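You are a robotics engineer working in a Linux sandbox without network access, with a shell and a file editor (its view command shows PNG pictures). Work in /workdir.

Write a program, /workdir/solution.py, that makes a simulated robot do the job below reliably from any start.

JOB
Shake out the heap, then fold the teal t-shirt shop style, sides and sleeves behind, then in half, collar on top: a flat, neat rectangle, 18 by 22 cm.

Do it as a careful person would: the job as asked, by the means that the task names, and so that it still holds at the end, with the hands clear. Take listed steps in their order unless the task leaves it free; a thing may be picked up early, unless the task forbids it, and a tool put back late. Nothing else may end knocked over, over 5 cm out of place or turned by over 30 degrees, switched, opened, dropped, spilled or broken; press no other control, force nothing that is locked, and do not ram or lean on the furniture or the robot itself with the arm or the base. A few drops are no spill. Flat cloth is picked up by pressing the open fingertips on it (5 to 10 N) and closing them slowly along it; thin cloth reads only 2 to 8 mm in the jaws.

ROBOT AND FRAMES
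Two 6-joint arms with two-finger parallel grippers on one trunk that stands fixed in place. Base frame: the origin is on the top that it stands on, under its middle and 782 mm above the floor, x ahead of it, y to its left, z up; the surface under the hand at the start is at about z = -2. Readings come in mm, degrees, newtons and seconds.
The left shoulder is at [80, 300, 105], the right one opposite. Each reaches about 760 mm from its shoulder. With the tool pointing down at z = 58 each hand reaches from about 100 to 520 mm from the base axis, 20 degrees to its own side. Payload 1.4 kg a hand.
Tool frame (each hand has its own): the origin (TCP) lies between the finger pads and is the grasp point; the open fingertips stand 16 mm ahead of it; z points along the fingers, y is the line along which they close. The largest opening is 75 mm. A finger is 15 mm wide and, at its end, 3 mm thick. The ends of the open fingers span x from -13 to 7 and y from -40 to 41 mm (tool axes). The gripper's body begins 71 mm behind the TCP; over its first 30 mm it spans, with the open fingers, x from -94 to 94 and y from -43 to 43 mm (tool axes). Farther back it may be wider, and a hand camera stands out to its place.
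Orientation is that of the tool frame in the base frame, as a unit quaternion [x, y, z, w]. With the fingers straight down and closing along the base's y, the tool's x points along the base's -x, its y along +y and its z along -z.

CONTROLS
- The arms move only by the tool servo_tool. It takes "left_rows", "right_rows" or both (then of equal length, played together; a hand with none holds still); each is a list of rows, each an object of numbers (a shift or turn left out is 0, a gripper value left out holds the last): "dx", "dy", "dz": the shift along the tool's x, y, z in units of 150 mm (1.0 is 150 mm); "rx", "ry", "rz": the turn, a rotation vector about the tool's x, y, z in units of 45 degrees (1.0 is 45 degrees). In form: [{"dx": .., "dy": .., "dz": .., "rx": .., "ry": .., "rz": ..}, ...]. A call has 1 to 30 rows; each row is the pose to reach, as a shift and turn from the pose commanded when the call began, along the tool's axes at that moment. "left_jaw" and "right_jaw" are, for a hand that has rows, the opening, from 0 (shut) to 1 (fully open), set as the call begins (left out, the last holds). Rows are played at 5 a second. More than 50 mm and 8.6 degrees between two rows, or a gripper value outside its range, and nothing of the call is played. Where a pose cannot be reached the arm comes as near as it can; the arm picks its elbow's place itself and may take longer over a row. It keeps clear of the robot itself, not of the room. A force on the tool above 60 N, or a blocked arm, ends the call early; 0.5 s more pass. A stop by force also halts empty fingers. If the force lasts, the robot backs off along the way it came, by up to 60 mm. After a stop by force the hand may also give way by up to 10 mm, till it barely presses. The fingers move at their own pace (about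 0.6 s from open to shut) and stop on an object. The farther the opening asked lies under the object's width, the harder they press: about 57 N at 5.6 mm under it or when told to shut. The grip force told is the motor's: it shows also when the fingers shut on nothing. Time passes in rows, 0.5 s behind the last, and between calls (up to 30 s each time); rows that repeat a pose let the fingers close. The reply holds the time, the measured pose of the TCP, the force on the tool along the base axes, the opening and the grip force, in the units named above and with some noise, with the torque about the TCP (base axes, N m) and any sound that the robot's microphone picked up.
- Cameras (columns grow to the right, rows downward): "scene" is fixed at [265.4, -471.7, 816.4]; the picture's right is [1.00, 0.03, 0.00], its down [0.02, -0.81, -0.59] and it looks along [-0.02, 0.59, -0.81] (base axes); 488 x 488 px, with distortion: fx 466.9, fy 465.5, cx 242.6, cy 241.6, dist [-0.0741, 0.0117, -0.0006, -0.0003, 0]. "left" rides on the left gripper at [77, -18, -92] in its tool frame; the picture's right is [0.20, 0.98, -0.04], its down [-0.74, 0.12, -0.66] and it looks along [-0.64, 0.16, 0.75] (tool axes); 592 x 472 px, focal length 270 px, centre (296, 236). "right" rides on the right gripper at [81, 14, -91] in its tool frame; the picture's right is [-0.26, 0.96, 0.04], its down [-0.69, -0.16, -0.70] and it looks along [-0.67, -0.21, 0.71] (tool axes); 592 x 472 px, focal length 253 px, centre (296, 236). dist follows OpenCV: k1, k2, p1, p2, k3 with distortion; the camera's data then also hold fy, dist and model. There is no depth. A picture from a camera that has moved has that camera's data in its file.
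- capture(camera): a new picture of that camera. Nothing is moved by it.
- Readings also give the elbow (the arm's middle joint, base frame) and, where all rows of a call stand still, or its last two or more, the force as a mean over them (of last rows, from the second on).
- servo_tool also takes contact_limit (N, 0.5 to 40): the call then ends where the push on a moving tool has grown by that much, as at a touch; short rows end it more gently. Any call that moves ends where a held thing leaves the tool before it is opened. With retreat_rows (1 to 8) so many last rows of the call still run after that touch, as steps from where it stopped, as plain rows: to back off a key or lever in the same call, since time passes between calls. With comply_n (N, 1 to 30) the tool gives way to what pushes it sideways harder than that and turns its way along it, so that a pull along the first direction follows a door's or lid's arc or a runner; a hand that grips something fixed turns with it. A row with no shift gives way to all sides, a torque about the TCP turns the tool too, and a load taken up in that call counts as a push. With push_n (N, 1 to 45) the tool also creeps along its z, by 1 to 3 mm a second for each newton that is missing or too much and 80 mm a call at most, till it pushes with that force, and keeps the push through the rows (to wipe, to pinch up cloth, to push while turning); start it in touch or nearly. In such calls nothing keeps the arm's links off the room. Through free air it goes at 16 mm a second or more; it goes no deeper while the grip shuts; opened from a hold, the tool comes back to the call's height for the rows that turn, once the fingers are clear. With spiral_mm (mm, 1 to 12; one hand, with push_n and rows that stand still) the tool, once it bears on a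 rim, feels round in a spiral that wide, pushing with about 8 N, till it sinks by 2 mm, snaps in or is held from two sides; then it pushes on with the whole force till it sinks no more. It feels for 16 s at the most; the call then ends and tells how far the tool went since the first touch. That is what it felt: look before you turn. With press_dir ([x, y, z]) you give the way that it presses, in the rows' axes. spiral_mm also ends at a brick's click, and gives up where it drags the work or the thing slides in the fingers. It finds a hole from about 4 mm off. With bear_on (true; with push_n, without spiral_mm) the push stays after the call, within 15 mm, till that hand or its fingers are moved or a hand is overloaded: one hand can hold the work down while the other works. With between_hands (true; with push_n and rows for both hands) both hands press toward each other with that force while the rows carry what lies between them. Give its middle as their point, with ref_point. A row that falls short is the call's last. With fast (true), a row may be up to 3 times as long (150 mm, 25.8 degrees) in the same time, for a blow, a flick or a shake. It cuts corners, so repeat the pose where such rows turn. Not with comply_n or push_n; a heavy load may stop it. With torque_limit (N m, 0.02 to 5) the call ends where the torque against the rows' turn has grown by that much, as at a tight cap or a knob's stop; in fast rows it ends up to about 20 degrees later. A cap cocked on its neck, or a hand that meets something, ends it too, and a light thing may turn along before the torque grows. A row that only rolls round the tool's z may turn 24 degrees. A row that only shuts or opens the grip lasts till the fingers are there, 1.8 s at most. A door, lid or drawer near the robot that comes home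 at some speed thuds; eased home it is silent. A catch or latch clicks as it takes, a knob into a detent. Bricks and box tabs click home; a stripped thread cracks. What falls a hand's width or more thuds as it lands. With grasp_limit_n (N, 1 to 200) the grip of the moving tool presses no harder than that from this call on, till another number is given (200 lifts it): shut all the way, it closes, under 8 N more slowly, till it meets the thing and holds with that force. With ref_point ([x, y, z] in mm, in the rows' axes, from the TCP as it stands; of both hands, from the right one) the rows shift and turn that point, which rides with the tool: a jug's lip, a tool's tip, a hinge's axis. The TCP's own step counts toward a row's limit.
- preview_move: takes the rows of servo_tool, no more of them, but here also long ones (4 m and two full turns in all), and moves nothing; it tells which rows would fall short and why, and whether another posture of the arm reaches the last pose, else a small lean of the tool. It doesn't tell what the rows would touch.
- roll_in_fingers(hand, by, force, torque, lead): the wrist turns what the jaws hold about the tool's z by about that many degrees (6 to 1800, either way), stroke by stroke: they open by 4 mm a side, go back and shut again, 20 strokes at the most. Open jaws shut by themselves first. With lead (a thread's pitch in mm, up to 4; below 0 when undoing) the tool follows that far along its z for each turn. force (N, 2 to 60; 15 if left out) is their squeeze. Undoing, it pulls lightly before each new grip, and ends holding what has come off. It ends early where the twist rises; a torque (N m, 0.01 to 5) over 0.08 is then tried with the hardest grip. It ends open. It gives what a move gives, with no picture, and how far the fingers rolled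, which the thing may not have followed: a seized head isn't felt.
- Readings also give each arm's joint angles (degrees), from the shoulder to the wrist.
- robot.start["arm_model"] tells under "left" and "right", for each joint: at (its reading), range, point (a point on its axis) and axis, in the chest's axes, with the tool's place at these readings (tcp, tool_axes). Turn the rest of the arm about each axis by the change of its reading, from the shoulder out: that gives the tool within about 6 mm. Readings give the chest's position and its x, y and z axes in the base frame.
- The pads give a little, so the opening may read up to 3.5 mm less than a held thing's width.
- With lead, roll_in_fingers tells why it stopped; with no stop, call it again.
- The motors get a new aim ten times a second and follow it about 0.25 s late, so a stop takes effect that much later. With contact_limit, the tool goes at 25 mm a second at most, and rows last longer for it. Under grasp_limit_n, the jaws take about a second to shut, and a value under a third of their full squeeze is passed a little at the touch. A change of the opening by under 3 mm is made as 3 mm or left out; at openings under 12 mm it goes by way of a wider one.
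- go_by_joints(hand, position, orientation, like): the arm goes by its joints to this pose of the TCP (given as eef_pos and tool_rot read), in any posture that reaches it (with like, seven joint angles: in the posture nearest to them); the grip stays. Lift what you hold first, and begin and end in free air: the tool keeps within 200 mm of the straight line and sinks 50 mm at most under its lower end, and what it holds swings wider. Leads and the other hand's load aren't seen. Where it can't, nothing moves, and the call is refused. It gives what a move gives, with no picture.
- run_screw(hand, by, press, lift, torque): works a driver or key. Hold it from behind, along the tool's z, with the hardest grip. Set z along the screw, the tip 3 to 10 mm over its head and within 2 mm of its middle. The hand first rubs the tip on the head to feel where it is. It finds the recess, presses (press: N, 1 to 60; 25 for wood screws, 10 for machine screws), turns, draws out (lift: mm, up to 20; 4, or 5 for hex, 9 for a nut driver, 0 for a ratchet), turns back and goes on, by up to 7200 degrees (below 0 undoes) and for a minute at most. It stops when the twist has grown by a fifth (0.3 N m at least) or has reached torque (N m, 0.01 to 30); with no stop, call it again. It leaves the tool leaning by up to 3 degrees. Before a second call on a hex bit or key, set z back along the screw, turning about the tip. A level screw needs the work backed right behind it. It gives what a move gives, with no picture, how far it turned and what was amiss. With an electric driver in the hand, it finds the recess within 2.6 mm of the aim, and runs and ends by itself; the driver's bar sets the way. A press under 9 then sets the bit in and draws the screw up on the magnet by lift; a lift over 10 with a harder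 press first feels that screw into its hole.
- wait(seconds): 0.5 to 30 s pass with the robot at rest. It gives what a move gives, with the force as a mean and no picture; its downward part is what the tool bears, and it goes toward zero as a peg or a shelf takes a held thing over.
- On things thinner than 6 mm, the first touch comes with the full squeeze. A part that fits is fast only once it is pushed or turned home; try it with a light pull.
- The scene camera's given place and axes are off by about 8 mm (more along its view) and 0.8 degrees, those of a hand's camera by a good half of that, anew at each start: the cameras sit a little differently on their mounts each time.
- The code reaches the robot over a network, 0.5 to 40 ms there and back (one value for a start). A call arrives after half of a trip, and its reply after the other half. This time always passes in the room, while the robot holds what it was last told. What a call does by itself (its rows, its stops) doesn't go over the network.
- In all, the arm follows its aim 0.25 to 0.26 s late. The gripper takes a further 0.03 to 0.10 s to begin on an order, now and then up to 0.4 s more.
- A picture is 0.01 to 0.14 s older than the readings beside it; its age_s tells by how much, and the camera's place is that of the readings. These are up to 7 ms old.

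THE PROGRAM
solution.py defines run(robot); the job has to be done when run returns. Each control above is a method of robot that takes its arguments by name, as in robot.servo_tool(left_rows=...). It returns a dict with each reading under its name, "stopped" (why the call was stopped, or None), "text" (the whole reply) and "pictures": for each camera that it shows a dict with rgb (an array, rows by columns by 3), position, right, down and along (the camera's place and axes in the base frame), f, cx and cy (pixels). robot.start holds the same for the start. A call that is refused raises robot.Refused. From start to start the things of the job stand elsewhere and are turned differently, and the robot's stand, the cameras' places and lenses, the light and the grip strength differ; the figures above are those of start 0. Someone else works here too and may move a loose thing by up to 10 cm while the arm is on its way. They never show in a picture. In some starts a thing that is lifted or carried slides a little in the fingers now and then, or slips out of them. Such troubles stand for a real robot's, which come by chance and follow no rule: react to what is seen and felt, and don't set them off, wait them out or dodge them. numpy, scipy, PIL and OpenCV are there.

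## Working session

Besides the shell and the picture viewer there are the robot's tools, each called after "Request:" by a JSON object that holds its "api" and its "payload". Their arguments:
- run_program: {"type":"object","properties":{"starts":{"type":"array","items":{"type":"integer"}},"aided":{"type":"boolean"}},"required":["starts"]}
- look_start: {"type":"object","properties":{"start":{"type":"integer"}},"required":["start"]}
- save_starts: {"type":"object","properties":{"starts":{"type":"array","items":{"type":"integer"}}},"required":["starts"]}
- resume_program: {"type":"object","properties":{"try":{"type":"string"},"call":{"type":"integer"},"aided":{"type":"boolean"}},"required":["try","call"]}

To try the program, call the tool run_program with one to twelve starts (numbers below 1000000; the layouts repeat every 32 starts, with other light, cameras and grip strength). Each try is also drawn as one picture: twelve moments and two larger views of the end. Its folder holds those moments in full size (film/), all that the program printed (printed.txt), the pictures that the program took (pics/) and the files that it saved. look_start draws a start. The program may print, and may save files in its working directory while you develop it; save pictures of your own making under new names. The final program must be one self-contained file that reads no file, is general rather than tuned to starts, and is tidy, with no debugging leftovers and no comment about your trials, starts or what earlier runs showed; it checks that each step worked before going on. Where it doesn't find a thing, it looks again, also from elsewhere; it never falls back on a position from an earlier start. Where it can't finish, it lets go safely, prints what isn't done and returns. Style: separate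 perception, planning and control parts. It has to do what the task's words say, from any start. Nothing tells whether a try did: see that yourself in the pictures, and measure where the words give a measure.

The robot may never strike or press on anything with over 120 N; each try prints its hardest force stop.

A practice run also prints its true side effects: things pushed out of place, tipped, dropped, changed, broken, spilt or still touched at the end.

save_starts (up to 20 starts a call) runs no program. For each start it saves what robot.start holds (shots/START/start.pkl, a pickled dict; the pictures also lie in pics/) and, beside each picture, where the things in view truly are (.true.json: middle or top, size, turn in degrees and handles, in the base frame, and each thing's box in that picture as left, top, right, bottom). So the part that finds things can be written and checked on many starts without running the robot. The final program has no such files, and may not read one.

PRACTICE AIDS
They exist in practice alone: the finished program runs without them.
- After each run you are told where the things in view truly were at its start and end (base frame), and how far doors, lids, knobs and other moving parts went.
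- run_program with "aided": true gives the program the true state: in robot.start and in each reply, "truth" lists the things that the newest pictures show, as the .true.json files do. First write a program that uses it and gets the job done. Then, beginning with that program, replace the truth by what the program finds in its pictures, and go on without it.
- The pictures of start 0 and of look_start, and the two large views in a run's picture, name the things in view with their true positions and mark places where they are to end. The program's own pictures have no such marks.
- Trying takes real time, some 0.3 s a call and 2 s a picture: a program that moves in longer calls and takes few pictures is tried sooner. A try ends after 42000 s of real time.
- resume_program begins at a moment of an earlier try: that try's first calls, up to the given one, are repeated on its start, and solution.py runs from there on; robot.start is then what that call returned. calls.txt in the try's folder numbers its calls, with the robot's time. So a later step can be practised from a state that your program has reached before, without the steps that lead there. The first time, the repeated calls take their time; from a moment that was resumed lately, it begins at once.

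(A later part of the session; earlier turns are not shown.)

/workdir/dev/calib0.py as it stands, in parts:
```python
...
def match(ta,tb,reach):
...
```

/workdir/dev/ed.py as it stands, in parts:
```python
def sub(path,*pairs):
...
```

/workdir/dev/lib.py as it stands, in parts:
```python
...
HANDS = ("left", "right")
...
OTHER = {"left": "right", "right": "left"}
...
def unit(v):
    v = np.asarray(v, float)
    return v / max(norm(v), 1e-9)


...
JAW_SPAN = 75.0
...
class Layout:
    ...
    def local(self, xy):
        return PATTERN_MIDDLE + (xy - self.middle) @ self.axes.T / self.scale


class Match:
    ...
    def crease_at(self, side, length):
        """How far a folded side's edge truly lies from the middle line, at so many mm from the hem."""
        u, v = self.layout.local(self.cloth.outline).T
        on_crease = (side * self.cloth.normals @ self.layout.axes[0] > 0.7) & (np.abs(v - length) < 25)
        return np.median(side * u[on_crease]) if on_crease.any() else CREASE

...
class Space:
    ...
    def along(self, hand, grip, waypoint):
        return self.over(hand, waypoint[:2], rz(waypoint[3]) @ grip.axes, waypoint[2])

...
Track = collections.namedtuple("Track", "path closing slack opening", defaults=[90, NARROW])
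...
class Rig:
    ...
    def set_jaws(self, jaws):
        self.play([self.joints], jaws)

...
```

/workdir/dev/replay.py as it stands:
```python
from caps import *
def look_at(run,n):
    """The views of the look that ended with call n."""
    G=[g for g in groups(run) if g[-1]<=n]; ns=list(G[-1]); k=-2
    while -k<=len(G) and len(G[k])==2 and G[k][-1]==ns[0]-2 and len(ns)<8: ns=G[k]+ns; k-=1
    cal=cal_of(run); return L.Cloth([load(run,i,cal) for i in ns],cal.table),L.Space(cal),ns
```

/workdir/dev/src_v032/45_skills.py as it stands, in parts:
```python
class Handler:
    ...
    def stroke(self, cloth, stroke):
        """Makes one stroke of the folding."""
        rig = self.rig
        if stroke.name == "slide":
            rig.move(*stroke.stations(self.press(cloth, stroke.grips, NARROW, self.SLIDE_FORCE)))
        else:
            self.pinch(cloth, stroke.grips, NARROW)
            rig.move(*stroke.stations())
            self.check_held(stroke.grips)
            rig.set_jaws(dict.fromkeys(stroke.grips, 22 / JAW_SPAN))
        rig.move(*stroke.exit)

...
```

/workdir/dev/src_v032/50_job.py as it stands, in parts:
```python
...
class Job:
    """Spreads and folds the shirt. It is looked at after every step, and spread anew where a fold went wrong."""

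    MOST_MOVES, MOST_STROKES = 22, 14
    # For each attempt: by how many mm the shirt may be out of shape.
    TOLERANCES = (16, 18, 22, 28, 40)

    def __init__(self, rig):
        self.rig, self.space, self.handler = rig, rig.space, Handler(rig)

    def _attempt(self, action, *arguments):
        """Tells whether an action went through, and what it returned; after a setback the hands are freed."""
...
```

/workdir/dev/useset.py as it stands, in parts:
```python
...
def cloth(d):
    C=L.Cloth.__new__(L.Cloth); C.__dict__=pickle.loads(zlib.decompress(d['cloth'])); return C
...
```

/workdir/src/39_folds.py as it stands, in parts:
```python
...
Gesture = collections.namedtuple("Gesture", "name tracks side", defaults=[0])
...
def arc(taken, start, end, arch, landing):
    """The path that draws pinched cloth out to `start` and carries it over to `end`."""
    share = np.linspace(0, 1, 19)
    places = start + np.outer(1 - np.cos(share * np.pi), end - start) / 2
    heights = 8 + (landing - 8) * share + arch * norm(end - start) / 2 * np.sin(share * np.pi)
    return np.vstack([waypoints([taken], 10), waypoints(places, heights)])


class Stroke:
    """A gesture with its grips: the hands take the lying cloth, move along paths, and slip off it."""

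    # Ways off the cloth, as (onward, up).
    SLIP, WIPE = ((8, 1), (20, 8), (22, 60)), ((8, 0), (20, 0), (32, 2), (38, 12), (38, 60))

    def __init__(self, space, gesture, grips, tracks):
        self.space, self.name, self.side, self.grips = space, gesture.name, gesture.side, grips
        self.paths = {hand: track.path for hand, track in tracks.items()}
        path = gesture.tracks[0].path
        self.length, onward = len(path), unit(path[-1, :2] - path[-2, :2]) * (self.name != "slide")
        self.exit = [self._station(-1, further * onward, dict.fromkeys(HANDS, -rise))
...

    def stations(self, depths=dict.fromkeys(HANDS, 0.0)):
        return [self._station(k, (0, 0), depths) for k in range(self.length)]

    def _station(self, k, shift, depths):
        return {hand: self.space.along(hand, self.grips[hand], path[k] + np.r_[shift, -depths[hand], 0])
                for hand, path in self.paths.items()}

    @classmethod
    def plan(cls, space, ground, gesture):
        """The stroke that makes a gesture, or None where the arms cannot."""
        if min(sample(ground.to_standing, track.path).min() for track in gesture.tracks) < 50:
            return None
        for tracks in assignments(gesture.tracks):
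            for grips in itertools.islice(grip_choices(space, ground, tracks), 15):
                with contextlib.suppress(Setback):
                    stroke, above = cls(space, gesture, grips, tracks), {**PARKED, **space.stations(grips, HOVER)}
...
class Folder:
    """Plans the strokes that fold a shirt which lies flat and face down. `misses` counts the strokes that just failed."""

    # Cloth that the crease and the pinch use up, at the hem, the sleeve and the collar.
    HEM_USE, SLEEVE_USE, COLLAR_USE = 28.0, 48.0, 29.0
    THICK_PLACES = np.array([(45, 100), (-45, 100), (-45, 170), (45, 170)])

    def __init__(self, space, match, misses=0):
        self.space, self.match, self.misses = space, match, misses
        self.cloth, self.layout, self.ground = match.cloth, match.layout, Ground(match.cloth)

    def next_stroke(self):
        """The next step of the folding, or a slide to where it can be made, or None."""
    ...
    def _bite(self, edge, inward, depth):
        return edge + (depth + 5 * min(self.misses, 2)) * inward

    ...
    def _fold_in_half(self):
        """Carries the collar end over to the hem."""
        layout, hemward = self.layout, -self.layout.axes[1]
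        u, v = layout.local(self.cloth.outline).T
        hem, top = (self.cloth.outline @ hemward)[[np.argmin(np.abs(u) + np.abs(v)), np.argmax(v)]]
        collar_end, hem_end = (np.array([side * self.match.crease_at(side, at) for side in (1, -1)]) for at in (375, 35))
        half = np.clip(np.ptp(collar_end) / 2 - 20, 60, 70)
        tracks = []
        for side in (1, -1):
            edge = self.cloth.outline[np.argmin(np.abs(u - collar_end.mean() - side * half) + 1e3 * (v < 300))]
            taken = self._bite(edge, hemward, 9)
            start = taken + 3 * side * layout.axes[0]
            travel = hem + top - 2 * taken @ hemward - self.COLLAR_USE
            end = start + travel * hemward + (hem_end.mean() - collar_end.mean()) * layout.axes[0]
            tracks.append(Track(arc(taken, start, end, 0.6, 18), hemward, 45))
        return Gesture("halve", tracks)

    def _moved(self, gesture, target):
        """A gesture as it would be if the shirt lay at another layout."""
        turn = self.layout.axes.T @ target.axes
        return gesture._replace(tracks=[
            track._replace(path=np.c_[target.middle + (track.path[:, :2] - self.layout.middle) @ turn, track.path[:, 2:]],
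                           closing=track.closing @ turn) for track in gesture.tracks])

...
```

```bash
cd /workdir && cat src/30_motion.py src/40_control.py
```

```text
# ======================================================================================================
# Planning: postures and paths
# ======================================================================================================

ARM_GAP, HOVER = 25.0, 70.0
ROW_SHIFT, ROW_TURN = 48.0, np.radians(8.3)
WRIST_GRID = np.radians(list(itertools.product(range(1, 86, 12), range(-45, 46, 15), range(-96, 97, 16))))
WRIST_NUDGES = np.radians(list(itertools.product(range(-9, 10, 3), repeat=3)))
LEANS = (-30, -20, -10, 0, 10, 20, 30, 38, 45)
Grip = collections.namedtuple("Grip", "xy axes")


def tool_axes(facing, lean=0.0):
    """Fingers down with the camera looking toward the heading `facing`, then swung out that way by `lean`."""
    return rz(facing) @ ry(np.pi - lean)


def posture(hand, degrees):
    return np.radians(degrees) * MIRROR[hand]


PARKED = {hand: posture(hand, (20, -25, 88, 85, 30, -100)) for hand in HANDS}


class Space:
    """Knows where the arms may be, and finds postures and paths there."""

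    def __init__(self, calibration):
        self.arms = {hand: calibration.arm(hand) for hand in HANDS}
        self.table = calibration.table

    def margin(self, hand, q):
        """Least room between an arm and the table, the mast, the arms' feet, its own axis, and the room's sides."""
        arm = self.arms[hand]
        balls = arm.balls(q)
        ahead, radii = balls[:FIRST_ARM_BALL], BALL_RADII[:FIRST_ARM_BALL]
        foot = np.vstack([balls[-6:-2], arm.base + UP * 20, arm.base + UP * 60])
        low = balls[:, 2] - BALL_RADII < 300
        return min((ahead[2:, 2] - radii[2:]).min() - self.table + 8,
                   (norm(balls[:, :2]) - BALL_RADII - np.where(balls[:, 2] - BALL_RADII < 90, 66, 36)).min(),
                   (norm(ahead[:, None] - foot) - radii[:, None]).min() - 44,
                   *(norm((balls[0] - each.base)[:2]) - 150 for each in self.arms.values()),
                   (balls[WRIST_BALL] - arm.base)[:2] @ bearing(q[0]) - 55,
                   385 - (np.abs(balls[low, 1]) + BALL_RADII[low]).max())

    def gap(self, joints):
        return gap_between(*(self.arms[hand].balls(joints[hand]) for hand in HANDS))

    def outward(self, hand, place):
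        return heading(place[:2] - self.arms[hand].base[:2])

    def solve(self, hand, place, axes):
        q = self.arms[hand].solve(np.asarray(place, float), axes)
        return q if q is not None and self.margin(hand, q) > 0 else None

    def nearest(self, hand, place, axes):
        """Joints for a place, with the tool turned away from the wanted axes as little as the arm needs."""
        best = self.solve(hand, place, axes)
        if best is not None:
            return best
        wrists = WRIST_GRID
        for _ in range(2):
            joints, tools = self.arms[hand].solve_place(place, wrists)
            usable = allowed(joints)
            likeness = np.sum(tools[usable] * axes * [0.2, 0.4, 1.0], axis=(1, 2)) - 0.2 * joints[usable, 4] ** 2
            best = next((q for q in joints[usable][np.argsort(-likeness)[:800]] if self.margin(hand, q) > 0), None)
            if best is None:
                raise Setback("a place is out of reach")
            wrists = best[3:] + WRIST_NUDGES
        return best

    def touching(self, xy, axes, height=0.0):
        """The TCP's place when the lowest part of the fingertips stands over xy, `height` above the table."""
        tips = FINGER_TIP @ axes.T
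        lowest = np.average(tips, 0, np.exp(-tips[:, 2] / 3))
        return np.r_[xy - lowest[:2], self.table + height - tips[:, 2].min()]

    def over(self, hand, xy, axes, height):
        """Joints that put the fingertips over xy, with the tool as near to the wanted axes as may be."""
        for _ in range(2):
            q = self.nearest(hand, self.touching(np.asarray(xy, float), axes, height), axes)
            axes = self.arms[hand].pose(q)[1]
        return q

    def along(self, hand, grip, waypoint):
        return self.over(hand, waypoint[:2], rz(waypoint[3]) @ grip.axes, waypoint[2])

    def stations(self, grips, height):
        return {hand: self.over(hand, *grip, height) for hand, grip in grips.items()}

    def shifted(self, hand, q, shift):
        """Joints that move the TCP by a shift while the wrist stays as it is."""
        place, axes = self.arms[hand].pose(q)
        moved = self.arms[hand].solve_place(place + shift, q[None, 3:])[0][0]
        return moved if allowed(moved) else self.nearest(hand, place + shift, axes)

    def pinches(self, hand, xy, closing, slack):
        """Grips at xy whose jaws close within `slack` degrees of a line, with their costs."""
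        for twist, lean in itertools.product(range(-90, 270, 15), LEANS):
            axes, skew = tool_axes(heading(closing) + np.radians(twist + 90), np.radians(lean)), abs(wrap(twist, 180))
            q = self.solve(hand, self.touching(xy, axes, -6), axes) if skew <= slack else None
            if q is not None and self.solve(hand, self.touching(xy, axes, 25), axes) is not None:
                yield np.radians(skew + 1.5 * abs(lean - 10)) + 0.25 * q[5] ** 2, Grip(xy, axes)

    def path(self, start, goal, straight=True, pace=1.0):
        """Rows of joints for both arms from start to goal; with `straight` the TCPs keep to lines."""
        def between(hand, s):
            q = start[hand] + s * (goal[hand] - start[hand])
            if straight and s < 1:
                a, b = ends[hand]
                on_line = self.arms[hand].solve_place(a + s * (b - a), q[None, 3:])[0][0]
                return on_line if allowed(on_line) else q
            return q

        def strain(hand, rows):
            poses = [NOMINAL[hand].pose(q) for q in rows]
            return max(max(norm(b[0] - a[0]) / (ROW_SHIFT * pace), turn_between(a[1], b[1]) / (ROW_TURN * max(pace, 1)))
                       for a, b in zip(poses, poses[1:]))

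        ends = {hand: [self.arms[hand].pose(q[hand])[0] for q in (start, goal)] for hand in goal}
        count = 1
        while count < 200:
            rows = {hand: [between(hand, k / count) for k in range(1, count + 1)] for hand in goal}
            worst = max(strain(hand, [start[hand]] + rows[hand]) for hand in goal)
            if worst <= 1:
                return [{**start, **{hand: rows[hand][k] for hand in goal}} for k in range(count)]
            count = max(count + 1, int(count * worst))
        if straight:
            return self.path(start, goal, False, pace)
        raise Setback("no path was found")

    def is_clear(self, start, rows):
        """Whether rows keep their distances, or at least come no nearer than the start is."""
        least_gap = min(ARM_GAP, self.gap(start) - 3)
        least = {hand: min(0.0, self.margin(hand, start[hand])) - 6 for hand in HANDS}
        return all(self.gap(row) > least_gap and all(self.margin(hand, row[hand]) > least[hand] for hand in HANDS)
                   for row in rows)

    def detour(self, start, goal, straight, pace, depth=3):
        """A path that is bent, where an arm would be cramped on it, by turning the tool."""
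        rows = self.path(start, goal, straight, pace)
        room = [min(self.margin(hand, row[hand]) for hand in goal) for row in rows[:-1]]
        if depth and min(room, default=0) < -4:
            with contextlib.suppress(Setback):
                worst = rows[np.argmin(room)]
                via = {hand: self.nearest(hand, *self.arms[hand].pose(worst[hand])) for hand in goal}
                return (self.detour(start, via, straight, pace, depth - 1)
                        + self.detour({**start, **via}, goal, straight, pace, depth - 1))
        return rows

    def route(self, start, stations, straight=True, pace=1.0):
        rows = []
        for goal in stations:
            rows += self.detour(rows[-1] if rows else start, goal, straight, pace)
        return rows

    def passage(self, start, goal):
        """Rows that take empty hands through free air: together or in turn, and round by stand-offs where need be."""
        def stand_off(joints):
            return {hand: joints[hand] + random.random(6) * (PARKED[hand] - joints[hand]) for hand in goal}

        def height(joints, hand):
            return self.arms[hand].pose(joints[hand])[0][2]

        random = np.random.default_rng(0)
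        floor = {hand: min(height(start, hand), height(goal, hand), 130) - 12 for hand in goal}
        for stations in [[goal], [PARKED, goal]] + [[stand_off(start), stand_off(goal), goal] for _ in range(40)]:
            for turns in ([goal], *itertools.permutations([hand] for hand in goal)):
                rows = self.route(start, [{hand: station[hand] for hand in hands} for hands in turns for station in stations],
                                  False, 2)
                if self.is_clear(start, rows) and all(height(row, hand) > floor[hand] for row in rows for hand in goal):
                    return rows
        raise Setback("the way is not clear")


# ======================================================================================================
# Control
# ======================================================================================================

ROW_KEYS = ("dx", "dy", "dz", "rx", "ry", "rz")
LOOKOUT = (-14, -18, 82, 85, 30, -112)
SURVEY = ((-15, -20, 105, 85, 0, -30), (5, 0, 80, 85, 30, -85), (-10, 10, 58, 85, 20, -112))
VIEWPOINTS = (LOOKOUT, (0, 8, 58, 85, 15, -100), (8, -12, 72, 85, 0, -70), (-25, -10, 75, 85, 10, -112))


class Rig:
    """Moves the arms and takes pictures; keeps track of what is commanded."""

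    def __init__(self, robot):
        self.robot = robot
        self.reading = robot.start
        self.calibration = Calibration()
        self.space = Space(self.calibration)
        self.joints = {hand: NOMINAL[hand].read(self.reading) for hand in HANDS}
        self.jaws = {hand: 1.0 for hand in HANDS}
        self.is_adrift = True
        self.cloth = None

    def pose(self, hand):
        return self.space.arms[hand].pose(self.joints[hand])

    def place(self, hand):
        return self.pose(hand)[0]

    def width(self, hand):
        return self.reading[hand + "_width"]

    def lag(self, hand):
        """How far the tool rests off its command."""
        return np.array(self.reading[hand + "_eef_pos"]) - NOMINAL[hand].pose(self.joints[hand])[0]

    def holds(self, hand):
        return self.jaws[hand] == 0 and self.width(hand) > 0.6

    def call(self, control, **arguments):
        try:
            return getattr(self.robot, control)(**arguments)
        except self.robot.Refused as refusal:
            raise Setback(f"the robot refused {control}: {refusal}") from refusal

    def view(self, camera):
        picture = self.call("capture", camera=camera)["pictures"][camera]
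        return self.calibration.correct(View(camera, picture, self.reading))

    def anchor(self):
        """Commands the present postures as absolute poses, since rows only count from what was commanded last."""
        for hand in HANDS if self.is_adrift else ():
            place, axes = NOMINAL[hand].pose(self.joints[hand])
            with contextlib.suppress(Setback):
                self.reading = self.call("go_by_joints", hand=hand, position=place.tolist(),
                                         orientation=Rotation.from_matrix(axes).as_quat().tolist())
        self.is_adrift = False

    def play(self, rows, jaws=None, **options):
        jaws = jaws or {}
        self.jaws.update(jaws)
        for first in range(0, len(rows), 30):
            batch, call = rows[first:first + 30], dict(options)
            moving = [hand for hand in HANDS if hand in jaws or any(row[hand] is not self.joints[hand] for row in batch)]
            for hand in moving or HANDS:
                origin, frame = NOMINAL[hand].pose(self.joints[hand])
                steps = [np.r_[frame.T @ (place - origin) / 150, Rotation.from_matrix(frame.T @ axes).as_rotvec(True) / 45]
                         for place, axes in (NOMINAL[hand].pose(row[hand]) for row in batch)]
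                call[hand + "_rows"] = [dict(zip(ROW_KEYS, np.round(step, 6).tolist())) for step in steps]
                if hand in jaws:
                    call[hand + "_jaw"] = jaws[hand]
            self.reading = self.call("servo_tool", **call)
            self.joints = dict(batch[-1])
            if self.reading["stopped"] or "out of reach" in self.reading["text"]:
                self.joints = {hand: NOMINAL[hand].read(self.reading) for hand in HANDS}
                self.is_adrift = True
                raise Setback("a move ended early")

    def follow(self, rows, jaws=None, fast=False):
        if not self.space.is_clear(self.joints, rows):
            raise Setback("the way is not clear")
        self.play(rows, jaws, **({"fast": True} if fast else {}))

    def move(self, *stations, jaws=None, straight=True, pace=1.0):
        self.follow(self.space.route(self.joints, stations, straight, pace), jaws, pace > 1)

    def travel(self, goal, jaws=None):
        self.play(self.space.passage(self.joints, goal), jaws, fast=True)

    def pause(self, seconds):
        self.reading = self.call("wait", seconds=seconds)

    def set_jaws(self, jaws):
        self.play([self.joints], jaws)

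    def views_from(self, degrees, shut=True):
        self.travel({hand: posture(hand, degrees) for hand in HANDS}, dict.fromkeys(HANDS, 0.0) if shut else None)
        return [self.view(hand) for hand in HANDS]

    def calibrate(self):
        """Ties the cameras together on pictures of the table, with further pictures if the first ones do not suffice."""
        self.anchor()
        views = []
        for survey in (SURVEY + (LOOKOUT,), VIEWPOINTS[1:]):
            views += [view for degrees in survey for view in self.views_from(degrees)] + [self.view("scene")]
            if self.calibration.fit(views):
                self.space = Space(self.calibration)
                return
        raise Setback("the cameras could not be calibrated")

    def look(self):
        """Looks at the table with both hands' cameras, from further places while the shirt's edge is partly hidden."""
        self.anchor()
        views = []
        for degrees in VIEWPOINTS:
            views += self.views_from(degrees, shut=bool(views))
            cloth = Cloth(views, self.space.table, self.cloth)
            if len(views) > 2 and cloth.fully_seen():
                break
        if cloth.area < 0.08 * PATTERN_AREA:
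            raise Setback("the shirt is not in sight")
        self.cloth = cloth
        return cloth
```

```bash
cd /workdir && cat src/35_places.py src/38_choice.py
```

```text
# ======================================================================================================
# Planning: where the shirt is laid
# ======================================================================================================

HEADINGS = np.arange(-180, 180, 5)
GRID_ROWS = np.array(list(itertools.product(HEADINGS, range(220, 441, 10), range(-90, 211, 10))), float)
GRID = Layout(GRID_ROWS[:, 1:], np.radians(GRID_ROWS[:, 0]))
SHAKE_SPOT = np.array([310.0, 20.0])


def excess(value, limit, tolerance):
    return np.maximum((value - limit) / tolerance, 0) ** 2


def jointly(*costs):
    return np.sqrt(sum(cost ** 2 for cost in costs))


def best_layouts(costs):
    """From costs over the grid, the cheapest layout of each heading with its cost."""
    for rows in np.split(np.arange(len(costs)), len(HEADINGS)):
        k = rows[costs[rows].argmin()]
        yield costs[k], Layout(GRID.middle[k], GRID.hemward[k])


def cheapest(items, count=None):
    """The things of (cost, thing) pairs in the order of their costs."""
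    return [thing for _, thing in sorted(items, key=lambda item: item[0])[:count]]


class Ground:
    """Rates how badly places and layouts suit lying cloth, a pinch or a passing hand; 1 is about the limit."""

    def __init__(self, cloth):
        self.to_others = distance_to(cloth.others) - distance_to(~cloth.others)
        self.to_standing = distance_to(cloth.standing)
        to_mast = np.hypot(MAP_X, MAP_Y)
        self.roomy_side = 1 if np.sum(MAP_Y[cloth.others]) <= 0 else -1
        reach = {hand: np.hypot(MAP_X - arm.base[0], MAP_Y - arm.base[1]) for hand, arm in NOMINAL.items()}
        self.lying = (excess(to_mast, 95, -30) + sum(excess(r, 125, -45) for r in reach.values())
                      + excess(MAP_X, 570, 60) + excess(MAP_X, 70, -50) + excess(np.abs(MAP_Y), 350, 35)
                      + excess(self.to_standing, 55, -25))
        self.passing, self.pinch = {}, {}
        for hand, arm in NOMINAL.items():
            past_mast = (arm.base[0] * SIDE[hand] * -MAP_Y + abs(arm.base[1]) * MAP_X) / np.maximum(reach[hand], 1)
            self.passing[hand] = jointly(excess(reach[hand], 235, -60), excess(reach[hand], 450, 230),
                                         excess(reach[OTHER[hand]], 230, -110), excess(to_mast, 200, -100),
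                                         excess(past_mast, 150, -80), excess(np.abs(MAP_Y), 260, 70),
                                         excess(self.to_standing, 110, -25))
            self.pinch[hand] = jointly(self.passing[hand], excess(reach[hand], 480, 150), excess(self.to_others, 80, -52))

    def is_bare(self, fingers):
        return sample(self.to_others, fingers).min() > 15

    def covered(self, points, layouts=GRID):
        """A measure of how much of a shape lies on other things."""
        return np.mean([np.maximum(25 - sample(self.to_others, layouts.place(point)), 0) for point in points], 0) / 12

    @staticmethod
    def worst(image, points, layouts=GRID):
        return np.max([sample(image, layouts.place(point)) for point in points], 0)

    @staticmethod
    def pair(images, points, layouts=GRID):
        """The cost of the left hand at the first point of the pattern while the right hand is at the second."""
        places = dict(zip(HANDS, map(layouts.place, points)))
        costs = [sample(images[hand], places[hand]) for hand in HANDS]
        outs = {hand: places[hand] - NOMINAL[hand].base[:2] for hand in HANDS}
        for hand, other in OTHER.items():
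            wrist = places[other] - 80 * outs[other] / norm(outs[other])[..., None] - NOMINAL[hand].base[:2]
            way, length = outs[hand].T / norm(outs[hand]), norm(outs[hand]) - 80
            aside, beyond = -SIDE[hand] * np.sum(wrist.T * across(way), 0), np.sum(wrist.T * way, 0) - length
            costs.append(excess(np.where(beyond > 0, np.hypot(aside, beyond), aside), 240, -150))
        return jointly(*costs)


class Hold:
    """Both hands carry the shirt. The hold's frame has x forward and the left hand on its y axis."""

    def __init__(self, space, grips, cloth_middle):
        self.space, self.grips = space, grips
        line = grips["left"].xy - grips["right"].xy
        self.middle, self.span = grips["right"].xy + line / 2, norm(line)
        self.turn = wrap(heading(line) - np.pi / 2)
        self.axes = {hand: rz(-self.turn) @ grips[hand].axes for hand in HANDS}
        self.cloth_side = np.sign((cloth_middle - self.middle) @ bearing(self.turn))

    def at(self, middle, height, turn=0.0, slack=0.0, flip=0.0):
        """Joints of both arms. With `flip` 1 the jaws' line is mirrored, as when the shirt is turned over."""
        sideways = across(bearing(turn)) * (self.span - slack) / 2
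        for apart in np.radians([0, 8, 16, 24, 32]):
            joints = {hand: self.space.over(hand, middle + SIDE[hand] * sideways, rz(turn) @ rx(-SIDE[hand] * apart)
                                            @ rz(-2 * flip * wrap(heading(axes[:, 1]), np.pi / 2)) @ axes, height)
                      for hand, axes in self.axes.items()}
            if self.space.gap(joints) > ARM_GAP + 3:
                return joints
        raise Setback("the arms would meet")

    def flips(self, lay):
        return float(self.cloth_side == lay.sense)

    def aloft(self, lay, ahead=0.0, slack=10.0):
        """Where the shirt hangs free to be shaken."""
        return self.at(SHAKE_SPOT + (ahead, 0), max(lay.depth + 80, 430), 0.0, slack, self.flips(lay) / 2)

    def lifting(self, lay):
        return [self.at(self.middle + share * (SHAKE_SPOT - self.middle), height, (1 - share) * self.turn, 10 * share,
                        share * self.flips(lay) / 2) for share, height in ((0.2, 70), (0.5, 160), (0.8, 280))] + [self.aloft(lay)]

    def shaking(self, lay):
        fore, back, rest = (self.aloft(lay, ahead) for ahead in (55, -55, 0))
        return [fore, fore, back, back] * 3 + [rest] * 3

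    def widen(self, lay, by=15.0):
        """Widens the hold, if the shirt can still be shaken then."""
        self.span += by
        with contextlib.suppress(Setback):
            if self.span < 540 and self.shaking(lay):
                return True
        self.span -= by
        return False

    def can_lift(self, lay):
        with contextlib.suppress(Setback):
            start = self.space.stations(self.grips, 10)
            return self.space.is_clear(start, self.space.route(start, self.lifting(lay) + self.shaking(lay)[:3]))
        return False

    def way_down(self, lay):
        """Rows from aloft to the start of a lay, those of the lay, and whether it swings; None if there is no way."""
        with contextlib.suppress(Setback):
            space, start = self.space, self.aloft(lay)
            first, swing, rest = lay.legs(self)
            lead, rows = space.route(start, [first]), space.route(first, swing, pace=3)
            rows += space.route(rows[-1] if rows else first, rest)
            if space.is_clear(start, lead + rows):
                return lead, rows, bool(swing)
        return None


class Lay:
    """The path that lays a hanging shirt down: it ends with the hold's middle at `end`, going along `way`."""

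    # Rows of a swing, as (ahead of its turning point, above the height at which the shirt just touches).
    SWING = np.array([(230, 75), (115, 75), (0, 65), (0, 45), (15, -35), (55, -150), (110, -235)])
    HELD_BORDER = 22.0

    def __init__(self, layout, held, shape):
        left, right = layout.place(held)
        self.layout, self.end, self.turn = layout, (left + right) / 2, wrap(heading(left - right) - np.pi / 2)
        ahead = (layout.place(shape) - self.end) @ bearing(self.turn)
        self.sense = -np.sign(ahead.mean())
        self.way, self.depth = self.sense * bearing(self.turn), np.abs(ahead).max()
        self.end = self.end - self.HELD_BORDER * self.way

    def legs(self, hold):
        """The station to start from, those of the swing (none where there is room to drag), and the slow ones."""
        def station(back, height, share=0.5):
            return hold.at(self.end - back * self.way, height, self.turn, flip=share * hold.flips(self))

        landing = [station(75, 50, 1), station(0, 10, 1)]
        for back in np.arange(self.depth + 20, self.depth - 150, -15):
            try:
                if back >= self.depth - 10:
                    return (station(back, self.depth + 45), [],
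                            [station(back - 10, self.depth - 10), station(back / 2, self.depth / 2 - 15)] + landing)
                swing = [station(back - ahead, self.depth + above * min(1, self.depth / 425))
                         for ahead, above in self.SWING]
                return swing[0], swing[1:], landing
            except Setback:
                continue
        raise Setback("there is no room to lay the shirt down")


# ======================================================================================================
# Planning: where to take the shirt in order to spread it
# ======================================================================================================

SHOULDER_HOLD = NECK_SIDE + 0.7 * (SHOULDER_END - NECK_SIDE)
# Edges by which the open shirt can be held: the points in the left and right hand, and how untidily it then falls.
Edge = collections.namedtuple("Edge", "name points roughness")
EDGES = (Edge("hem", np.array([HEM_CORNER, HEM_CORNER * OTHER_SIDE]), 0.5),
         Edge("shoulders", np.array([SHOULDER_HOLD, SHOULDER_HOLD * OTHER_SIDE]), 0.0),
         Edge("side", np.array([HEM_CORNER, SHOULDER_END]), 4.0),
         Edge("side", np.array([SHOULDER_END, HEM_CORNER]), 4.0))
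Move = collections.namedtuple("Move", "name grips lays")


def crossing_cost(held, layouts=GRID):
    """Grows where the left and the right hand, at two points of the pattern, come to stand one behind the other."""
    turn = wrap(heading(((held[0] - held[1]) @ layouts.axes).T) - np.pi / 2)
    return excess(np.abs(np.degrees(turn)), 72, 14)


def laying_cost(ground, held, shape):
    """The cost, over the grid, of laying down a shape that hangs from two of its points."""
    forward = -across(unit(held[0] - held[1]))
    depth = max((shape - held[0]) @ forward, key=abs)
    is_away, turn = depth < 0, heading((forward @ GRID.axes).T)
    hands = [ground.pair(ground.passing, held + share * depth * forward) for share in (0, 0.88)]
    return (jointly(ground.worst(ground.lying, shape), *hands) * 1.5 + 0.3 * turn ** 2
            + 0.6 * is_away + (2.5 if is_away else 0.3) * ground.covered(shape))


class Outlook:
    """For each way to hold the open shirt, the lays that lead soonest to a layout in which it can be folded.

    `mirror` (1, -1) tells whether an edge's points are mirrored as seen from above; `face` is 1 for face down.
    """

    def __init__(self, ground):
        self.points = {(k, mirror): edge.points * (mirror, 1) for k, edge in enumerate(EDGES) for mirror in (1, -1)}
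        self.put = {way: laying_cost(ground, points, PATTERN_EDGE[::10]) for way, points in self.points.items()}
        self.ready, self.onward = folding_cost(ground), {1: np.inf, -1: np.inf}
        take = {way: 1 + 0.15 * EDGES[way[0]].roughness + crossing_cost(points)
                + np.expm1(2.5 * np.minimum(ground.pair(ground.pinch, points), 3)) for way, points in self.points.items()}
        for _ in range(3):
            self.onward = {face: np.min([take[way] + self.value(way, face) for way in take], 0) for face in (1, -1)}

    def _costs(self, way, face):
        k, mirror = way
        for flip in (1, -1):
            rest = self.onward[face * flip]
            if face * flip == 1:
                rest = np.minimum(rest, 2 * self.ready + EDGES[k].roughness)
            yield self.points[k, mirror * flip], self.put[k, mirror * flip] + rest

    def value(self, way, face):
        return min(costs.min() for _, costs in self._costs(way, face))

    def lays(self, way, face):
        found = [(cost, (layout, held)) for held, costs in self._costs(way, face) for cost, layout in best_layouts(costs)]
        return [Lay(layout, held, PATTERN) for layout, held in cheapest(found, 10)]


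class Spreader:
    """Chooses the next way to take and lay the shirt, from what is seen of it and the moves made before."""

    def __init__(self, space, cloth, history=(), last_held=()):
        self.space, self.cloth, self.history, self.last_held = space, cloth, history, last_held
        self.ground, self.match = Ground(cloth), Match(cloth)

    def moves(self):
        """All feasible moves, the most promising first."""
        yield from self._pattern_moves()
        by_ends = self._by_tips("ends", self.cloth.ends(), 270)
        if "end" in self.history[-1:] and self.cloth.area < 0.42 * PATTERN_AREA:
            yield from by_ends
        if len(self.last_held) == 2 or self.cloth.area > 0.42 * PATTERN_AREA:
            for tips in self._neighbouring_corners():
                yield from self._by_tips("corners", tips, 410)
        if "end" in self.history[-1:]:
            yield from by_ends
        yield from self._draws()

    def _repeats(self, name):
        return len(list(itertools.takewhile(name.__eq__, reversed(self.history)))) ** 2

    def _track(self, tip):
        inward = self.cloth.inward(tip)
        return Track(waypoints([tip + 14 * inward], 0), across(inward), opening=WIDE)

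    def _novelty(self, xy):
        """How far places lie from the line along which the shirt was held last."""
        if not self.last_held:
            return np.full(np.shape(xy)[:-1], 100.0)
        return cKDTree(np.linspace(self.last_held[0], self.last_held[-1], 40)).query(xy)[0]

    def _draws(self):
        """One-handed lifts by the place that hung lowest, or else by one that is easy to get at."""
        outline = self.cloth.outline
        merit = self._novelty(outline) if self.last_held else -0.3 * norm(outline - SHAKE_SPOT)
        costs = {hand: 60 * sample(self.ground.pinch[hand], outline) - merit for hand in HANDS}
        tried = {hand: [] for hand in HANDS}
        for _, k, hand in sorted((costs[hand][k], k, hand) for hand in HANDS for k in range(len(outline))):
            if all(norm(outline[k] - xy) > 30 for xy in tried[hand]):
                tried[hand].append(outline[k])
                for grips in itertools.islice(grip_choices(self.space, self.ground, {hand: self._track(outline[k])}), 1):
                    yield Move("end" if self.last_held else "heap", grips, [])

    def _neighbouring_corners(self):
        """Pairs of sharp corners, not both held before, with about a hem's length of straight edge between them."""
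        pairs, edge = [], cKDTree(self.cloth.outline)
        hull = cv2.convexHull(self.cloth.outline.astype(np.float32))
        corners = [(tip, angle) for tip, angle in self.cloth.corners() if cv2.pointPolygonTest(hull, tuple(tip), True) < 8]
        for (a, angle_a), (b, angle_b) in itertools.combinations(corners, 2):
            novelty = self._novelty(np.array([a, b])).max()
            if 170 < norm(a - b) < 400 and novelty > 45:
                bulge = edge.query(np.linspace(a, b, 20))[0].mean()
                pairs.append((angle_a + angle_b + bulge / 15 + abs(norm(a - b) - 300) / 120 - novelty / 150, (a, b)))
        return cheapest(pairs, 4)

    def _by_tips(self, name, tips, depth):
        ground, half = self.ground, norm(tips[0] - tips[1]) / 2 + 20
        shape = np.array([(-half, 0), (half, 0), (100, depth), (-100, depth)])
        costs = laying_cost(ground, shape[:2], evenly(shape, 40)) + ground.pair(ground.pinch, shape[:2])
        if depth < 300:
            costs = costs + ground.worst(np.minimum(*ground.pinch.values()), shape[2:])
        lays = [Lay(layout, shape[:2], shape) for layout in cheapest(best_layouts(costs), 8)]
        moves = (move for tracks in assignments(map(self._track, tips)) for move in self._held(name, tracks, lays))
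        yield from itertools.islice(moves, 1)

    def _pattern_moves(self):
        """Holds by hem, shoulders or a side, where the shirt's shape shows them."""
        match, options = self.match, []
        if not (match.is_open or match.hem_shows()):
            return
        outlook, face = Outlook(self.ground), -1 if match.face_up else 1
        only_top_is_untidy = face == 1 and match.hem_is_neat() and match.flaw() < 45
        for way, points in outlook.points.items():
            edge = EDGES[way[0]]
            tips = [match.edge_at(point, point[1] == 0) for point in points]
            miss = norm(match.layout.place(points) - tips).max()
            leeway = 30 if edge.name == "hem" else 60 if edge.name == "shoulders" and self._repeats("hem") else 12
            if miss < 90 + leeway and (match.is_open or edge.name == "hem"):
                cost = (outlook.value(way, face) + 0.15 * edge.roughness + max(miss - 10, 0) / leeway
                        + 0.5 * crossing_cost(points, match.layout) + 0.7 * self._repeats(edge.name))
                if edge.name == "hem":
                    cost += 3 * self._repeats("hem") - 2 * only_top_is_untidy
                options.append((cost, (edge.name, way, tips)))
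        for name, way, tips in cheapest(options):
            tracks = {hand: track._replace(closing=across(track.closing)) if point[1] > 0 else track
                      for hand, track, point in zip(HANDS, map(self._track, tips), outlook.points[way])}
            if is_uncrossed(tracks):
                yield from self._held(name, tracks, outlook.lays(way, face))

    def _held(self, name, tracks, lays):
        """The move, if there is one, that takes the shirt with both hands and makes one of the lays."""
        for grips in itertools.islice(grip_choices(self.space, self.ground, tracks), 0, 9, 4):
            hold = Hold(self.space, grips, self.cloth.middle)
            for k, lay in enumerate(lays if hold.can_lift(lays[0]) else ()):
                if hold.way_down(lay):
                    yield Move(name, grips, lays[k:])
                    return
```

```bash
cd /workdir && cat dev/logjob.py dev/wrap.py dev/sum.sh dev/smoke2.py; head -50 dev/smoke.py
```

```text
# ---------------- logging of the job ----------------
T_LIMIT = [650]
_fy = lambda Y: '(%.0f,%.0f,%.0f)' % (*Y.middle, np.degrees(wrap(Y.hemward)))
def _patch(cls, name):
    def deco(f):
        old = getattr(cls, name); setattr(cls, name, lambda self, *a, **k: f(old, self, *a, **k))
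    return deco
def _fg(grips, over=None):
    return ' '.join('%s(%.0f,%.0f f%.0f l%.0f)' % (h[0], *g.xy, np.degrees(wrap(heading(g.axes[:, 1]) - np.pi / 2)), np.degrees(np.arcsin(-g.axes[2, 0]))) for h, g in grips.items())
def _fm(M): return 'a%.2f c%.2f f%.0f %s%s %s' % (M.cloth.area / PATTERN_AREA, M.cover, M.flaw(), ('U' if M.face_up else 'D') if M.is_open else 'n', _fy(M.layout), ''.join('+' if s > 0 else '-' for s in M.folded))
@_patch(Spreader, '__init__')
def _(old, self, *a): old(self, *a); print('LOOK', _STATE['n'], _fm(self.match).replace(' D', 's%.0f D' % self.match.sleeve_flaw()))
@_patch(Folder, '__init__')
def _(old, self, *a):
    old(self, *a)
    if len(a) > 2: print('MATCH', _STATE['n'], _fm(self.match), 'k%.3f' % self.layout.scale, *[np.array([self.match.crease_at(s, v) for v in (35, 150, 250, 310, 375)]) for s in self.match.folded])
@_patch(Packet, '__init__')
def _(old, self, *a): old(self, *a); print('NOTE packet %.0fx%.0f fill %.2f front %d' % (self.width, self.length, self.fill, self.front_shows))
@_patch(Handler, 'carry_out')
def _(old, self, cloth, m):
    print('PLAN', m.name[:4] + (('>' if m.lays[0].sense > 0 else '<') + _fy(m.lays[0].layout) if m.lays else ''), _fg(m.grips)); _STATE['stroke'] = False; return old(self, cloth, m)
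@_patch(Handler, 'stroke')
def _(old, self, cloth, s):
    print('PLAN', s.name.upper() + {0: '', 1: '+', -1: '-'}[s.side], _fg(s.grips), *[p[-1] for p in s.paths.values()]); _STATE['stroke'] = True; return old(self, cloth, s)
@_patch(Handler, 'pat')
def _(old, self, p): print('PLAN PAT', _fg(p[0])); _STATE['stroke'] = True; return old(self, p)
@_patch(Job, '_look')
def _(old, self):
    if _STATE.get('t', 0) > T_LIMIT[0] and not _STATE.get('stroke'): old(self); print('LOOK', _STATE['n']); raise SystemError('time')
    c = old(self)
    if _STATE.get('stroke'): print('LOOK', _STATE['n'], 'a%.2f' % (c.area / PATTERN_AREA)); _STATE['stroke'] = False
    return c
@_patch(Handler, 'recover')
def _(old, self):
    import sys; e = sys.exc_info()[1]
    if e: print('SETBACK', e, '/'.join(f.name for f in _tb.extract_tb(e.__traceback__)[1:] if f.name not in ('_', '<lambda>')))
    return old(self)

# ---------------- development wrapper ----------------
import time as _time, pickle as _pickle, builtins as _b, traceback as _tb
np.set_printoptions(precision=1, suppress=True, linewidth=200)
cv2.setNumThreads(1)
_STATE = dict(n=0, truth=None, t0=_time.time())
def print(*a):
    with open('log.txt', 'a') as f: _b.print(*a, file=f)
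def truth():
    return _STATE['truth']
class _Logged:
    def __init__(s, robot):
        s.robot = robot; s.start = robot.start; s.Refused = robot.Refused; s.last = robot.start
        if 'left_eef_pos' not in s.start: s.start = s.wait(seconds=0.5)
        s.note(s.start)
    def note(s, r):
        t = [t for t in (r.get('truth') or []) if 'shirt' in t['name']]
        if t: _STATE['truth'] = t[0]
        return t[0] if t else None
    def __getattr__(s, name):
        def call(**k):
            _STATE['n'] += 1; n = _STATE['n']
            r = getattr(s.robot, name)(**k); t = s.note(r)
            if name == 'capture':
                pic = dict(r['pictures'][k['camera']]); pic['rgb'] = cv2.imencode('.png', pic['rgb'])[1]
                _pickle.dump(dict(cam=k['camera'], pic=pic, read={a: b for a, b in s.last.items() if a not in ('pictures', 'truth')}, truth=t), open('cap%03d.pkl' % n, 'wb'))
            elif 'left_eef_pos' in r:
                s.last = r; _STATE['t'] = r['t']
                f = lambda v: '[' + ' '.join('%.0f' % x for x in v) + ']'
                print('  #%d t%.1f w%.0f' % (n, r['t'], _time.time() - _STATE['t0']), *['%s%s F%s w%.1f' % (h[0], f(r[h + '_eef_pos']), f(r[h + '_wrist_force']), r[h + '_width']) for h in HANDS],
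                      ('| ' + ''.join(map(f, t['own_corners'] + [t['neck']])) + ' %.2f %.0f' % (t['lies_open'], t['top_z'])) if t else '')
                extra = [l for l in r['text'].split('\n') if not l.startswith(('left_', 'right_', 't:', 'chest', 'stops so')) and 'joints allow' not in l]
                if extra: print('     !', *extra)
            return r
        return call
_fit = Calibration.fit
def _fit2(self, views):
    ok = _fit(self, views); np.save('cal.npy', self.values); print('calibrated', ok, 'table %.1f' % self.table, np.degrees(self.values[1:7]), np.degrees(self.values[13:19])); return ok
Calibration.fit = _fit2
_run = run
def run(robot):
    try: _run(_Logged(robot))
    except Exception:
        print(_tb.format_exc()); _b.print(_tb.format_exc()[-300:])
#!/bin/bash
cd /workdir/runs; for d in $(ls -d $1* | sort -V); do echo -n "${d#*start}:"; grep -E "^(LOOK|MATCH|PLAN|SETBACK|Trace|NOTE|The )|  !" $d/log.txt | sed -e 's/  */ /g; s/; the commanded pose.*//; s/approached as far as the arm can//; s/SETBACK //' | awk -v V="$V" '/^LOOK/{if(NF>3){ if(substr($6,1,1)=="n") printf " #%s[%s]",$2,substr($3,3); else printf " #%s[%s %s]", $2,$5,V?$6:substr($6,1,1)} else printf " #%s",$2; next} /^MATCH/{printf "[%s%s]",$5,V?$6:""; next} /^PLAN/{p=$2; if(!V) sub(/\(.*,/,"(",p); printf " %s", p; next} {printf " |%s|", substr($0,1,100)}'; grep -E "^  #" $d/log.txt | tail -1 | awk '{printf " %s %s",$2,$3}'; echo; done
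exec(open('smoke.py').read().split('seq=')[0])
L.Handler.check_unmoved=lambda *a:None
import glob,re
for run in sorted(glob.glob('/workdir/runs/030_*')):
    ls=[l for l in open(run+'/log.txt') if l.startswith(('MATCH','PLAN'))]
    for a,b in zip(ls,ls[1:]):
        if b.startswith('PLAN HALVE') and a.startswith('MATCH'):
            n=int(a.split()[1]); h=float(re.search(r',(-?\d+)\)',a).group(1))
            C,S,_=replay.look_at(run,n); rig.space=S; rig.travel(L.PARKED)
            F=L.Folder(S,L.Match(C,np.radians(h),(1,-1)),0); s=F.next_stroke()
            if s is None: print('NONE'); continue
            H=L.Handler(rig)
            try:
                H.stroke(C,s); rig.travel({h:L.posture(h,L.VIEWPOINTS[1]) for h in L.HANDS})
                if s.name=='halve': H.pat(F.pats()); rig.travel({h:L.posture(h,L.LOOKOUT) for h in L.HANDS})
            except L.Setback as e: print('SETBACK',e,[(f.name,f.line[:70]) for f in L._tb.extract_tb(e.__traceback__)[2:-1]])
            break
from fake import *
import caps,cv2,types
VERBOSE[0]=False
sys.modules['lib']=L; caps.L=L
import replay; replay.L=L
R=Fake(); _s=R.servo_tool
import io,contextlib
def quiet(**k):
    with contextlib.redirect_stdout(io.StringIO()): return _s(**k)
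R.servo_tool=quiet
rig=L.Rig(R); rig.calibration=caps.cal_of('/workdir/runs/018_start3'); rig.space=L.Space(rig.calibration)
seq=iter([('018',24),('018',41),('018',58),('018',81),('018',103),('027',56),('024',29),('024',48),('028',38),('029',26),('029',26)]*2)
def look():
    rig.anchor()
    for d in L.VIEWPOINTS[:2]: rig.travel({h:L.posture(h,d) for h in L.HANDS})
    r,n=next(seq); return replay.look_at('/workdir/runs/%s_start3'%r,n)[0]
rig.look=look; L.Handler.check_unmoved=lambda *a:None
L.Job.TOLERANCES=(28,40)
L.Job(rig).do()
```

```bash
cd /workdir/dev && cat > t.py <<'E'
import ed
ed.sub('src/39_folds.py',
('    # Ways off the cloth, as (onward, up).', '    @classmethod'),
'''    # Ways off the cloth, as (onward, up); the wipe strokes the collar flat as the hands go on and apart.
    SLIP, WIPE = ((8, 1), (20, 8), (22, 60)), ((10, 0), (25, 0), (45, 2), (50, 15), (50, 60))

    def __init__(self, space, gesture, grips, tracks):
        self.space, self.name, self.side, self.grips = space, gesture.name, gesture.side, grips
        self.paths = {hand: track.path for hand, track in tracks.items()}
        self.exit = self._along({hand: self._way_off(hand) for hand in tracks})

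    def stations(self, depths=dict.fromkeys(HANDS, 0.0)):
        return self._along({hand: path - (0, 0, depths[hand], 0) for hand, path in self.paths.items()})

    def _along(self, paths):
        return [{hand: self.space.along(hand, self.grips[hand], point) for hand, point in zip(paths, points)}
                for points in zip(*paths.values())]

    def _way_off(self, hand):
        before, end = self.paths[hand][-2:]
        onward, steps = unit(end[:2] - before[:2]) * (self.name != "slide"), self.SLIP
        if self.name == "halve":
            onward, steps = unit(onward + 0.18 * unit(end[:2] - self.paths[OTHER[hand]][-1, :2])), self.WIPE
        return [end + np.r_[further * onward, rise, 0] for further, rise in steps]

''',
'HEM_USE, SLEEVE_USE, COLLAR_USE = 28.0, 48.0, 29.0','HEM_USE, SLEEVE_USE, COLLAR_USE = 28.0, 48.0, 42.0',
('        """Carries the collar end over to the hem."""','    def _moved('),
'''        """Carries the collar end by its corners over to the hem."""
        layout, hemward = self.layout, -self.layout.axes[1]
        u, v = layout.local(self.cloth.outline).T
        hem, top = (self.cloth.outline @ hemward)[[np.argmin(np.abs(u) + np.abs(v)), np.argmax(v)]]
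        collar_end, hem_end = (np.mean([side * self.match.crease_at(side, at) for side in (1, -1)]) for at in (375, 35))
        tracks = []
        for side in (1, -1):
            outward = side * layout.axes[0]
            diagonal = unit(0.75 * hemward - outward)
            taken = self._bite(self.cloth.outline[np.argmax(1.3 * side * u + v)], diagonal, 10)
            start = taken + 3 * outward
            travel = hem + top - 2 * taken @ hemward - self.COLLAR_USE
            end = start + travel * hemward + (hem_end - collar_end) * layout.axes[0]
            tracks.append(Track(arc(taken, start, end, 0.6, 18), diagonal, 30))
        return Gesture("halve", tracks)

''')
ed.sub('src/45_skills.py','rig.set_jaws(dict.fromkeys(stroke.grips, 22 / JAW_SPAN))','rig.set_jaws(dict.fromkeys(stroke.grips, 24 / JAW_SPAN))')
ed.sub('src/50_job.py','MOST_MOVES, MOST_STROKES = 22, 14','MOST_MOVES, MOST_STROKES = 45, 14')
E
python3 t.py; cat ed.py; cd ..; ./build.sh dev/logjob.py; sed -n 38,80p src/39_folds.py; cat dev/simplan.py | head -60
```

```text
def sub(path,*pairs):
    path='/workdir/'+path; s=open(path).read()
    for a,b in zip(pairs[::2],pairs[1::2]):
        if isinstance(a,tuple):
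            i=s.index(a[0]); j=s.index(a[1],i+1) if a[1] else len(s); s=s[:i]+b+s[j:]
        else:
            assert s.count(a)==1,(s.count(a),a); s=s.replace(a,b)
    open(path,'w').write(s)
    return np.vstack([waypoints([taken], 10), waypoints(places, heights)])


class Stroke:
    """A gesture with its grips: the hands take the lying cloth, move along paths, and slip off it."""

    # Ways off the cloth, as (onward, up); the wipe strokes the collar flat as the hands go on and apart.
    SLIP, WIPE = ((8, 1), (20, 8), (22, 60)), ((10, 0), (25, 0), (45, 2), (50, 15), (50, 60))

    def __init__(self, space, gesture, grips, tracks):
        self.space, self.name, self.side, self.grips = space, gesture.name, gesture.side, grips
        self.paths = {hand: track.path for hand, track in tracks.items()}
        self.exit = self._along({hand: self._way_off(hand) for hand in tracks})

    def stations(self, depths=dict.fromkeys(HANDS, 0.0)):
        return self._along({hand: path - (0, 0, depths[hand], 0) for hand, path in self.paths.items()})

    def _along(self, paths):
        return [{hand: self.space.along(hand, self.grips[hand], point) for hand, point in zip(paths, points)}
                for points in zip(*paths.values())]

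    def _way_off(self, hand):
        before, end = self.paths[hand][-2:]
        onward, steps = unit(end[:2] - before[:2]) * (self.name != "slide"), self.SLIP
        if self.name == "halve":
            onward, steps = unit(onward + 0.18 * unit(end[:2] - self.paths[OTHER[hand]][-1, :2])), self.WIPE
        return [end + np.r_[further * onward, rise, 0] for further, rise in steps]

    @classmethod
    def plan(cls, space, ground, gesture):
        """The stroke that makes a gesture, or None where the arms cannot."""
        if min(sample(ground.to_standing, track.path).min() for track in gesture.tracks) < 50:
            return None
        for tracks in assignments(gesture.tracks):
            for grips in itertools.islice(grip_choices(space, ground, tracks), 15):
                with contextlib.suppress(Setback):
                    stroke, above = cls(space, gesture, grips, tracks), {**PARKED, **space.stations(grips, HOVER)}
                    if space.is_clear(above, space.route(above, [space.stations(grips, -8)] + stroke.stations() + stroke.exit)):
                        return stroke
        return None


class Folder:
# the planners on an ideal shirt, for all layouts
from feas import *
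LAY=pickle.load(open('/workdir/dev/layouts.pkl','rb'))
def world(i,Y,folded,up=False):
    nap=L.paint(np.array(LAY[i]['green napkin']['corners'])[:,:2]); bowl=np.zeros_like(nap)
    for n,t in LAY[i].items():
        if 'bowl' in n: bowl=np.hypot(L.MAP_X-t['centre'][0],L.MAP_Y-t['centre'][1])<35
    M=ideal(Y,folded,nap|bowl); M.cloth.standing=bowl; M.cloth.print_area=2000*up; return M
f=lambda Y:'(%.0f,%.0f,%.0f)'%(*Y.middle,np.degrees(L.wrap(Y.hemward)))
def one(i):
    rng=np.random.default_rng(i+int(sys.argv[1])); up=bool(rng.integers(2)); Y=L.Layout((380,70),np.radians(rng.choice([200,200,20,110,290]))); out='%d %s%s'%(i,'U' if up else 'D',f(Y)); last=['corners']; t=time.time()
    noisy=lambda Y,s:L.Layout(Y.middle+rng.normal(0,s,2),Y.hemward+rng.normal(0,s/200))
    for k in range(7):
        P=L.Spreader(S,world(i,Y,(),up).cloth,last,[np.zeros(2)]*2)
        if not up and k and L.folding_cost(P.ground,(),P.match.layout)<4 and L.Folder(S,P.match).next_stroke(): break
        m=next(P.moves()); out+=' '+m.name[:4]
        if m.name not in('hem','shoulders','side'): return out+' FAIL'
        lay=m.lays[0]; hold=L.Hold(S,m.grips,P.cloth.middle); up^=bool(hold.flips(lay)); Y=noisy(lay.layout,10); last=last+[m.name]
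        out+=('>' if lay.sense>0 else '<')+('~' if hold.way_down(lay)[2] else '')+('U' if up else 'D')+f(lay.layout)
    else: return out+' FAIL'
    folded=(); laid=[]
    for k in range(12):
        M=world(i,Y,folded); M.sleeve_tip=lambda s:Y.place((s*(88 if s in laid else 145),310)); F=L.Folder(S,M); st=F.next_stroke()
        if not st: return out+' STUCK'+f(Y)
        out+=' '+st.name[:3]+{0:'',1:'+',-1:'-'}[st.side]
        if st.name=='halve':
            P=F.pats(); a={**L.PARKED,**S.stations(P[0],90)}; out+=' pat%s%d'%(list(P[0])[0][0],S.is_clear(a,S.route(a,[S.stations(p,h) for p in P for h in (70,9,70)]))); break
        if st.name=='sleeve': laid.append(st.side); out+=list(st.grips)[0][0]
        if st.name=='side': folded+=(st.side,); Y=noisy(L.Layout(Y.middle+10*st.side*Y.axes[0],Y.hemward),4)
        if st.name=='slide':
            p=st.paths['left']; Y=L.Layout(p[-1,:2]+L.rz(p[-1,3])[:2,:2]@(Y.middle-p[0,:2]),Y.hemward+p[-1,3]); out+=f(Y); Y=noisy(Y,5)
    return out+' %.0fs'%(time.time()-t)
if __name__=='__main__':
    with Pool(2) as p:
        for o in p.imap(one,[int(a) for a in sys.argv[2:]] or range(32)): print(o,flush=True)
```

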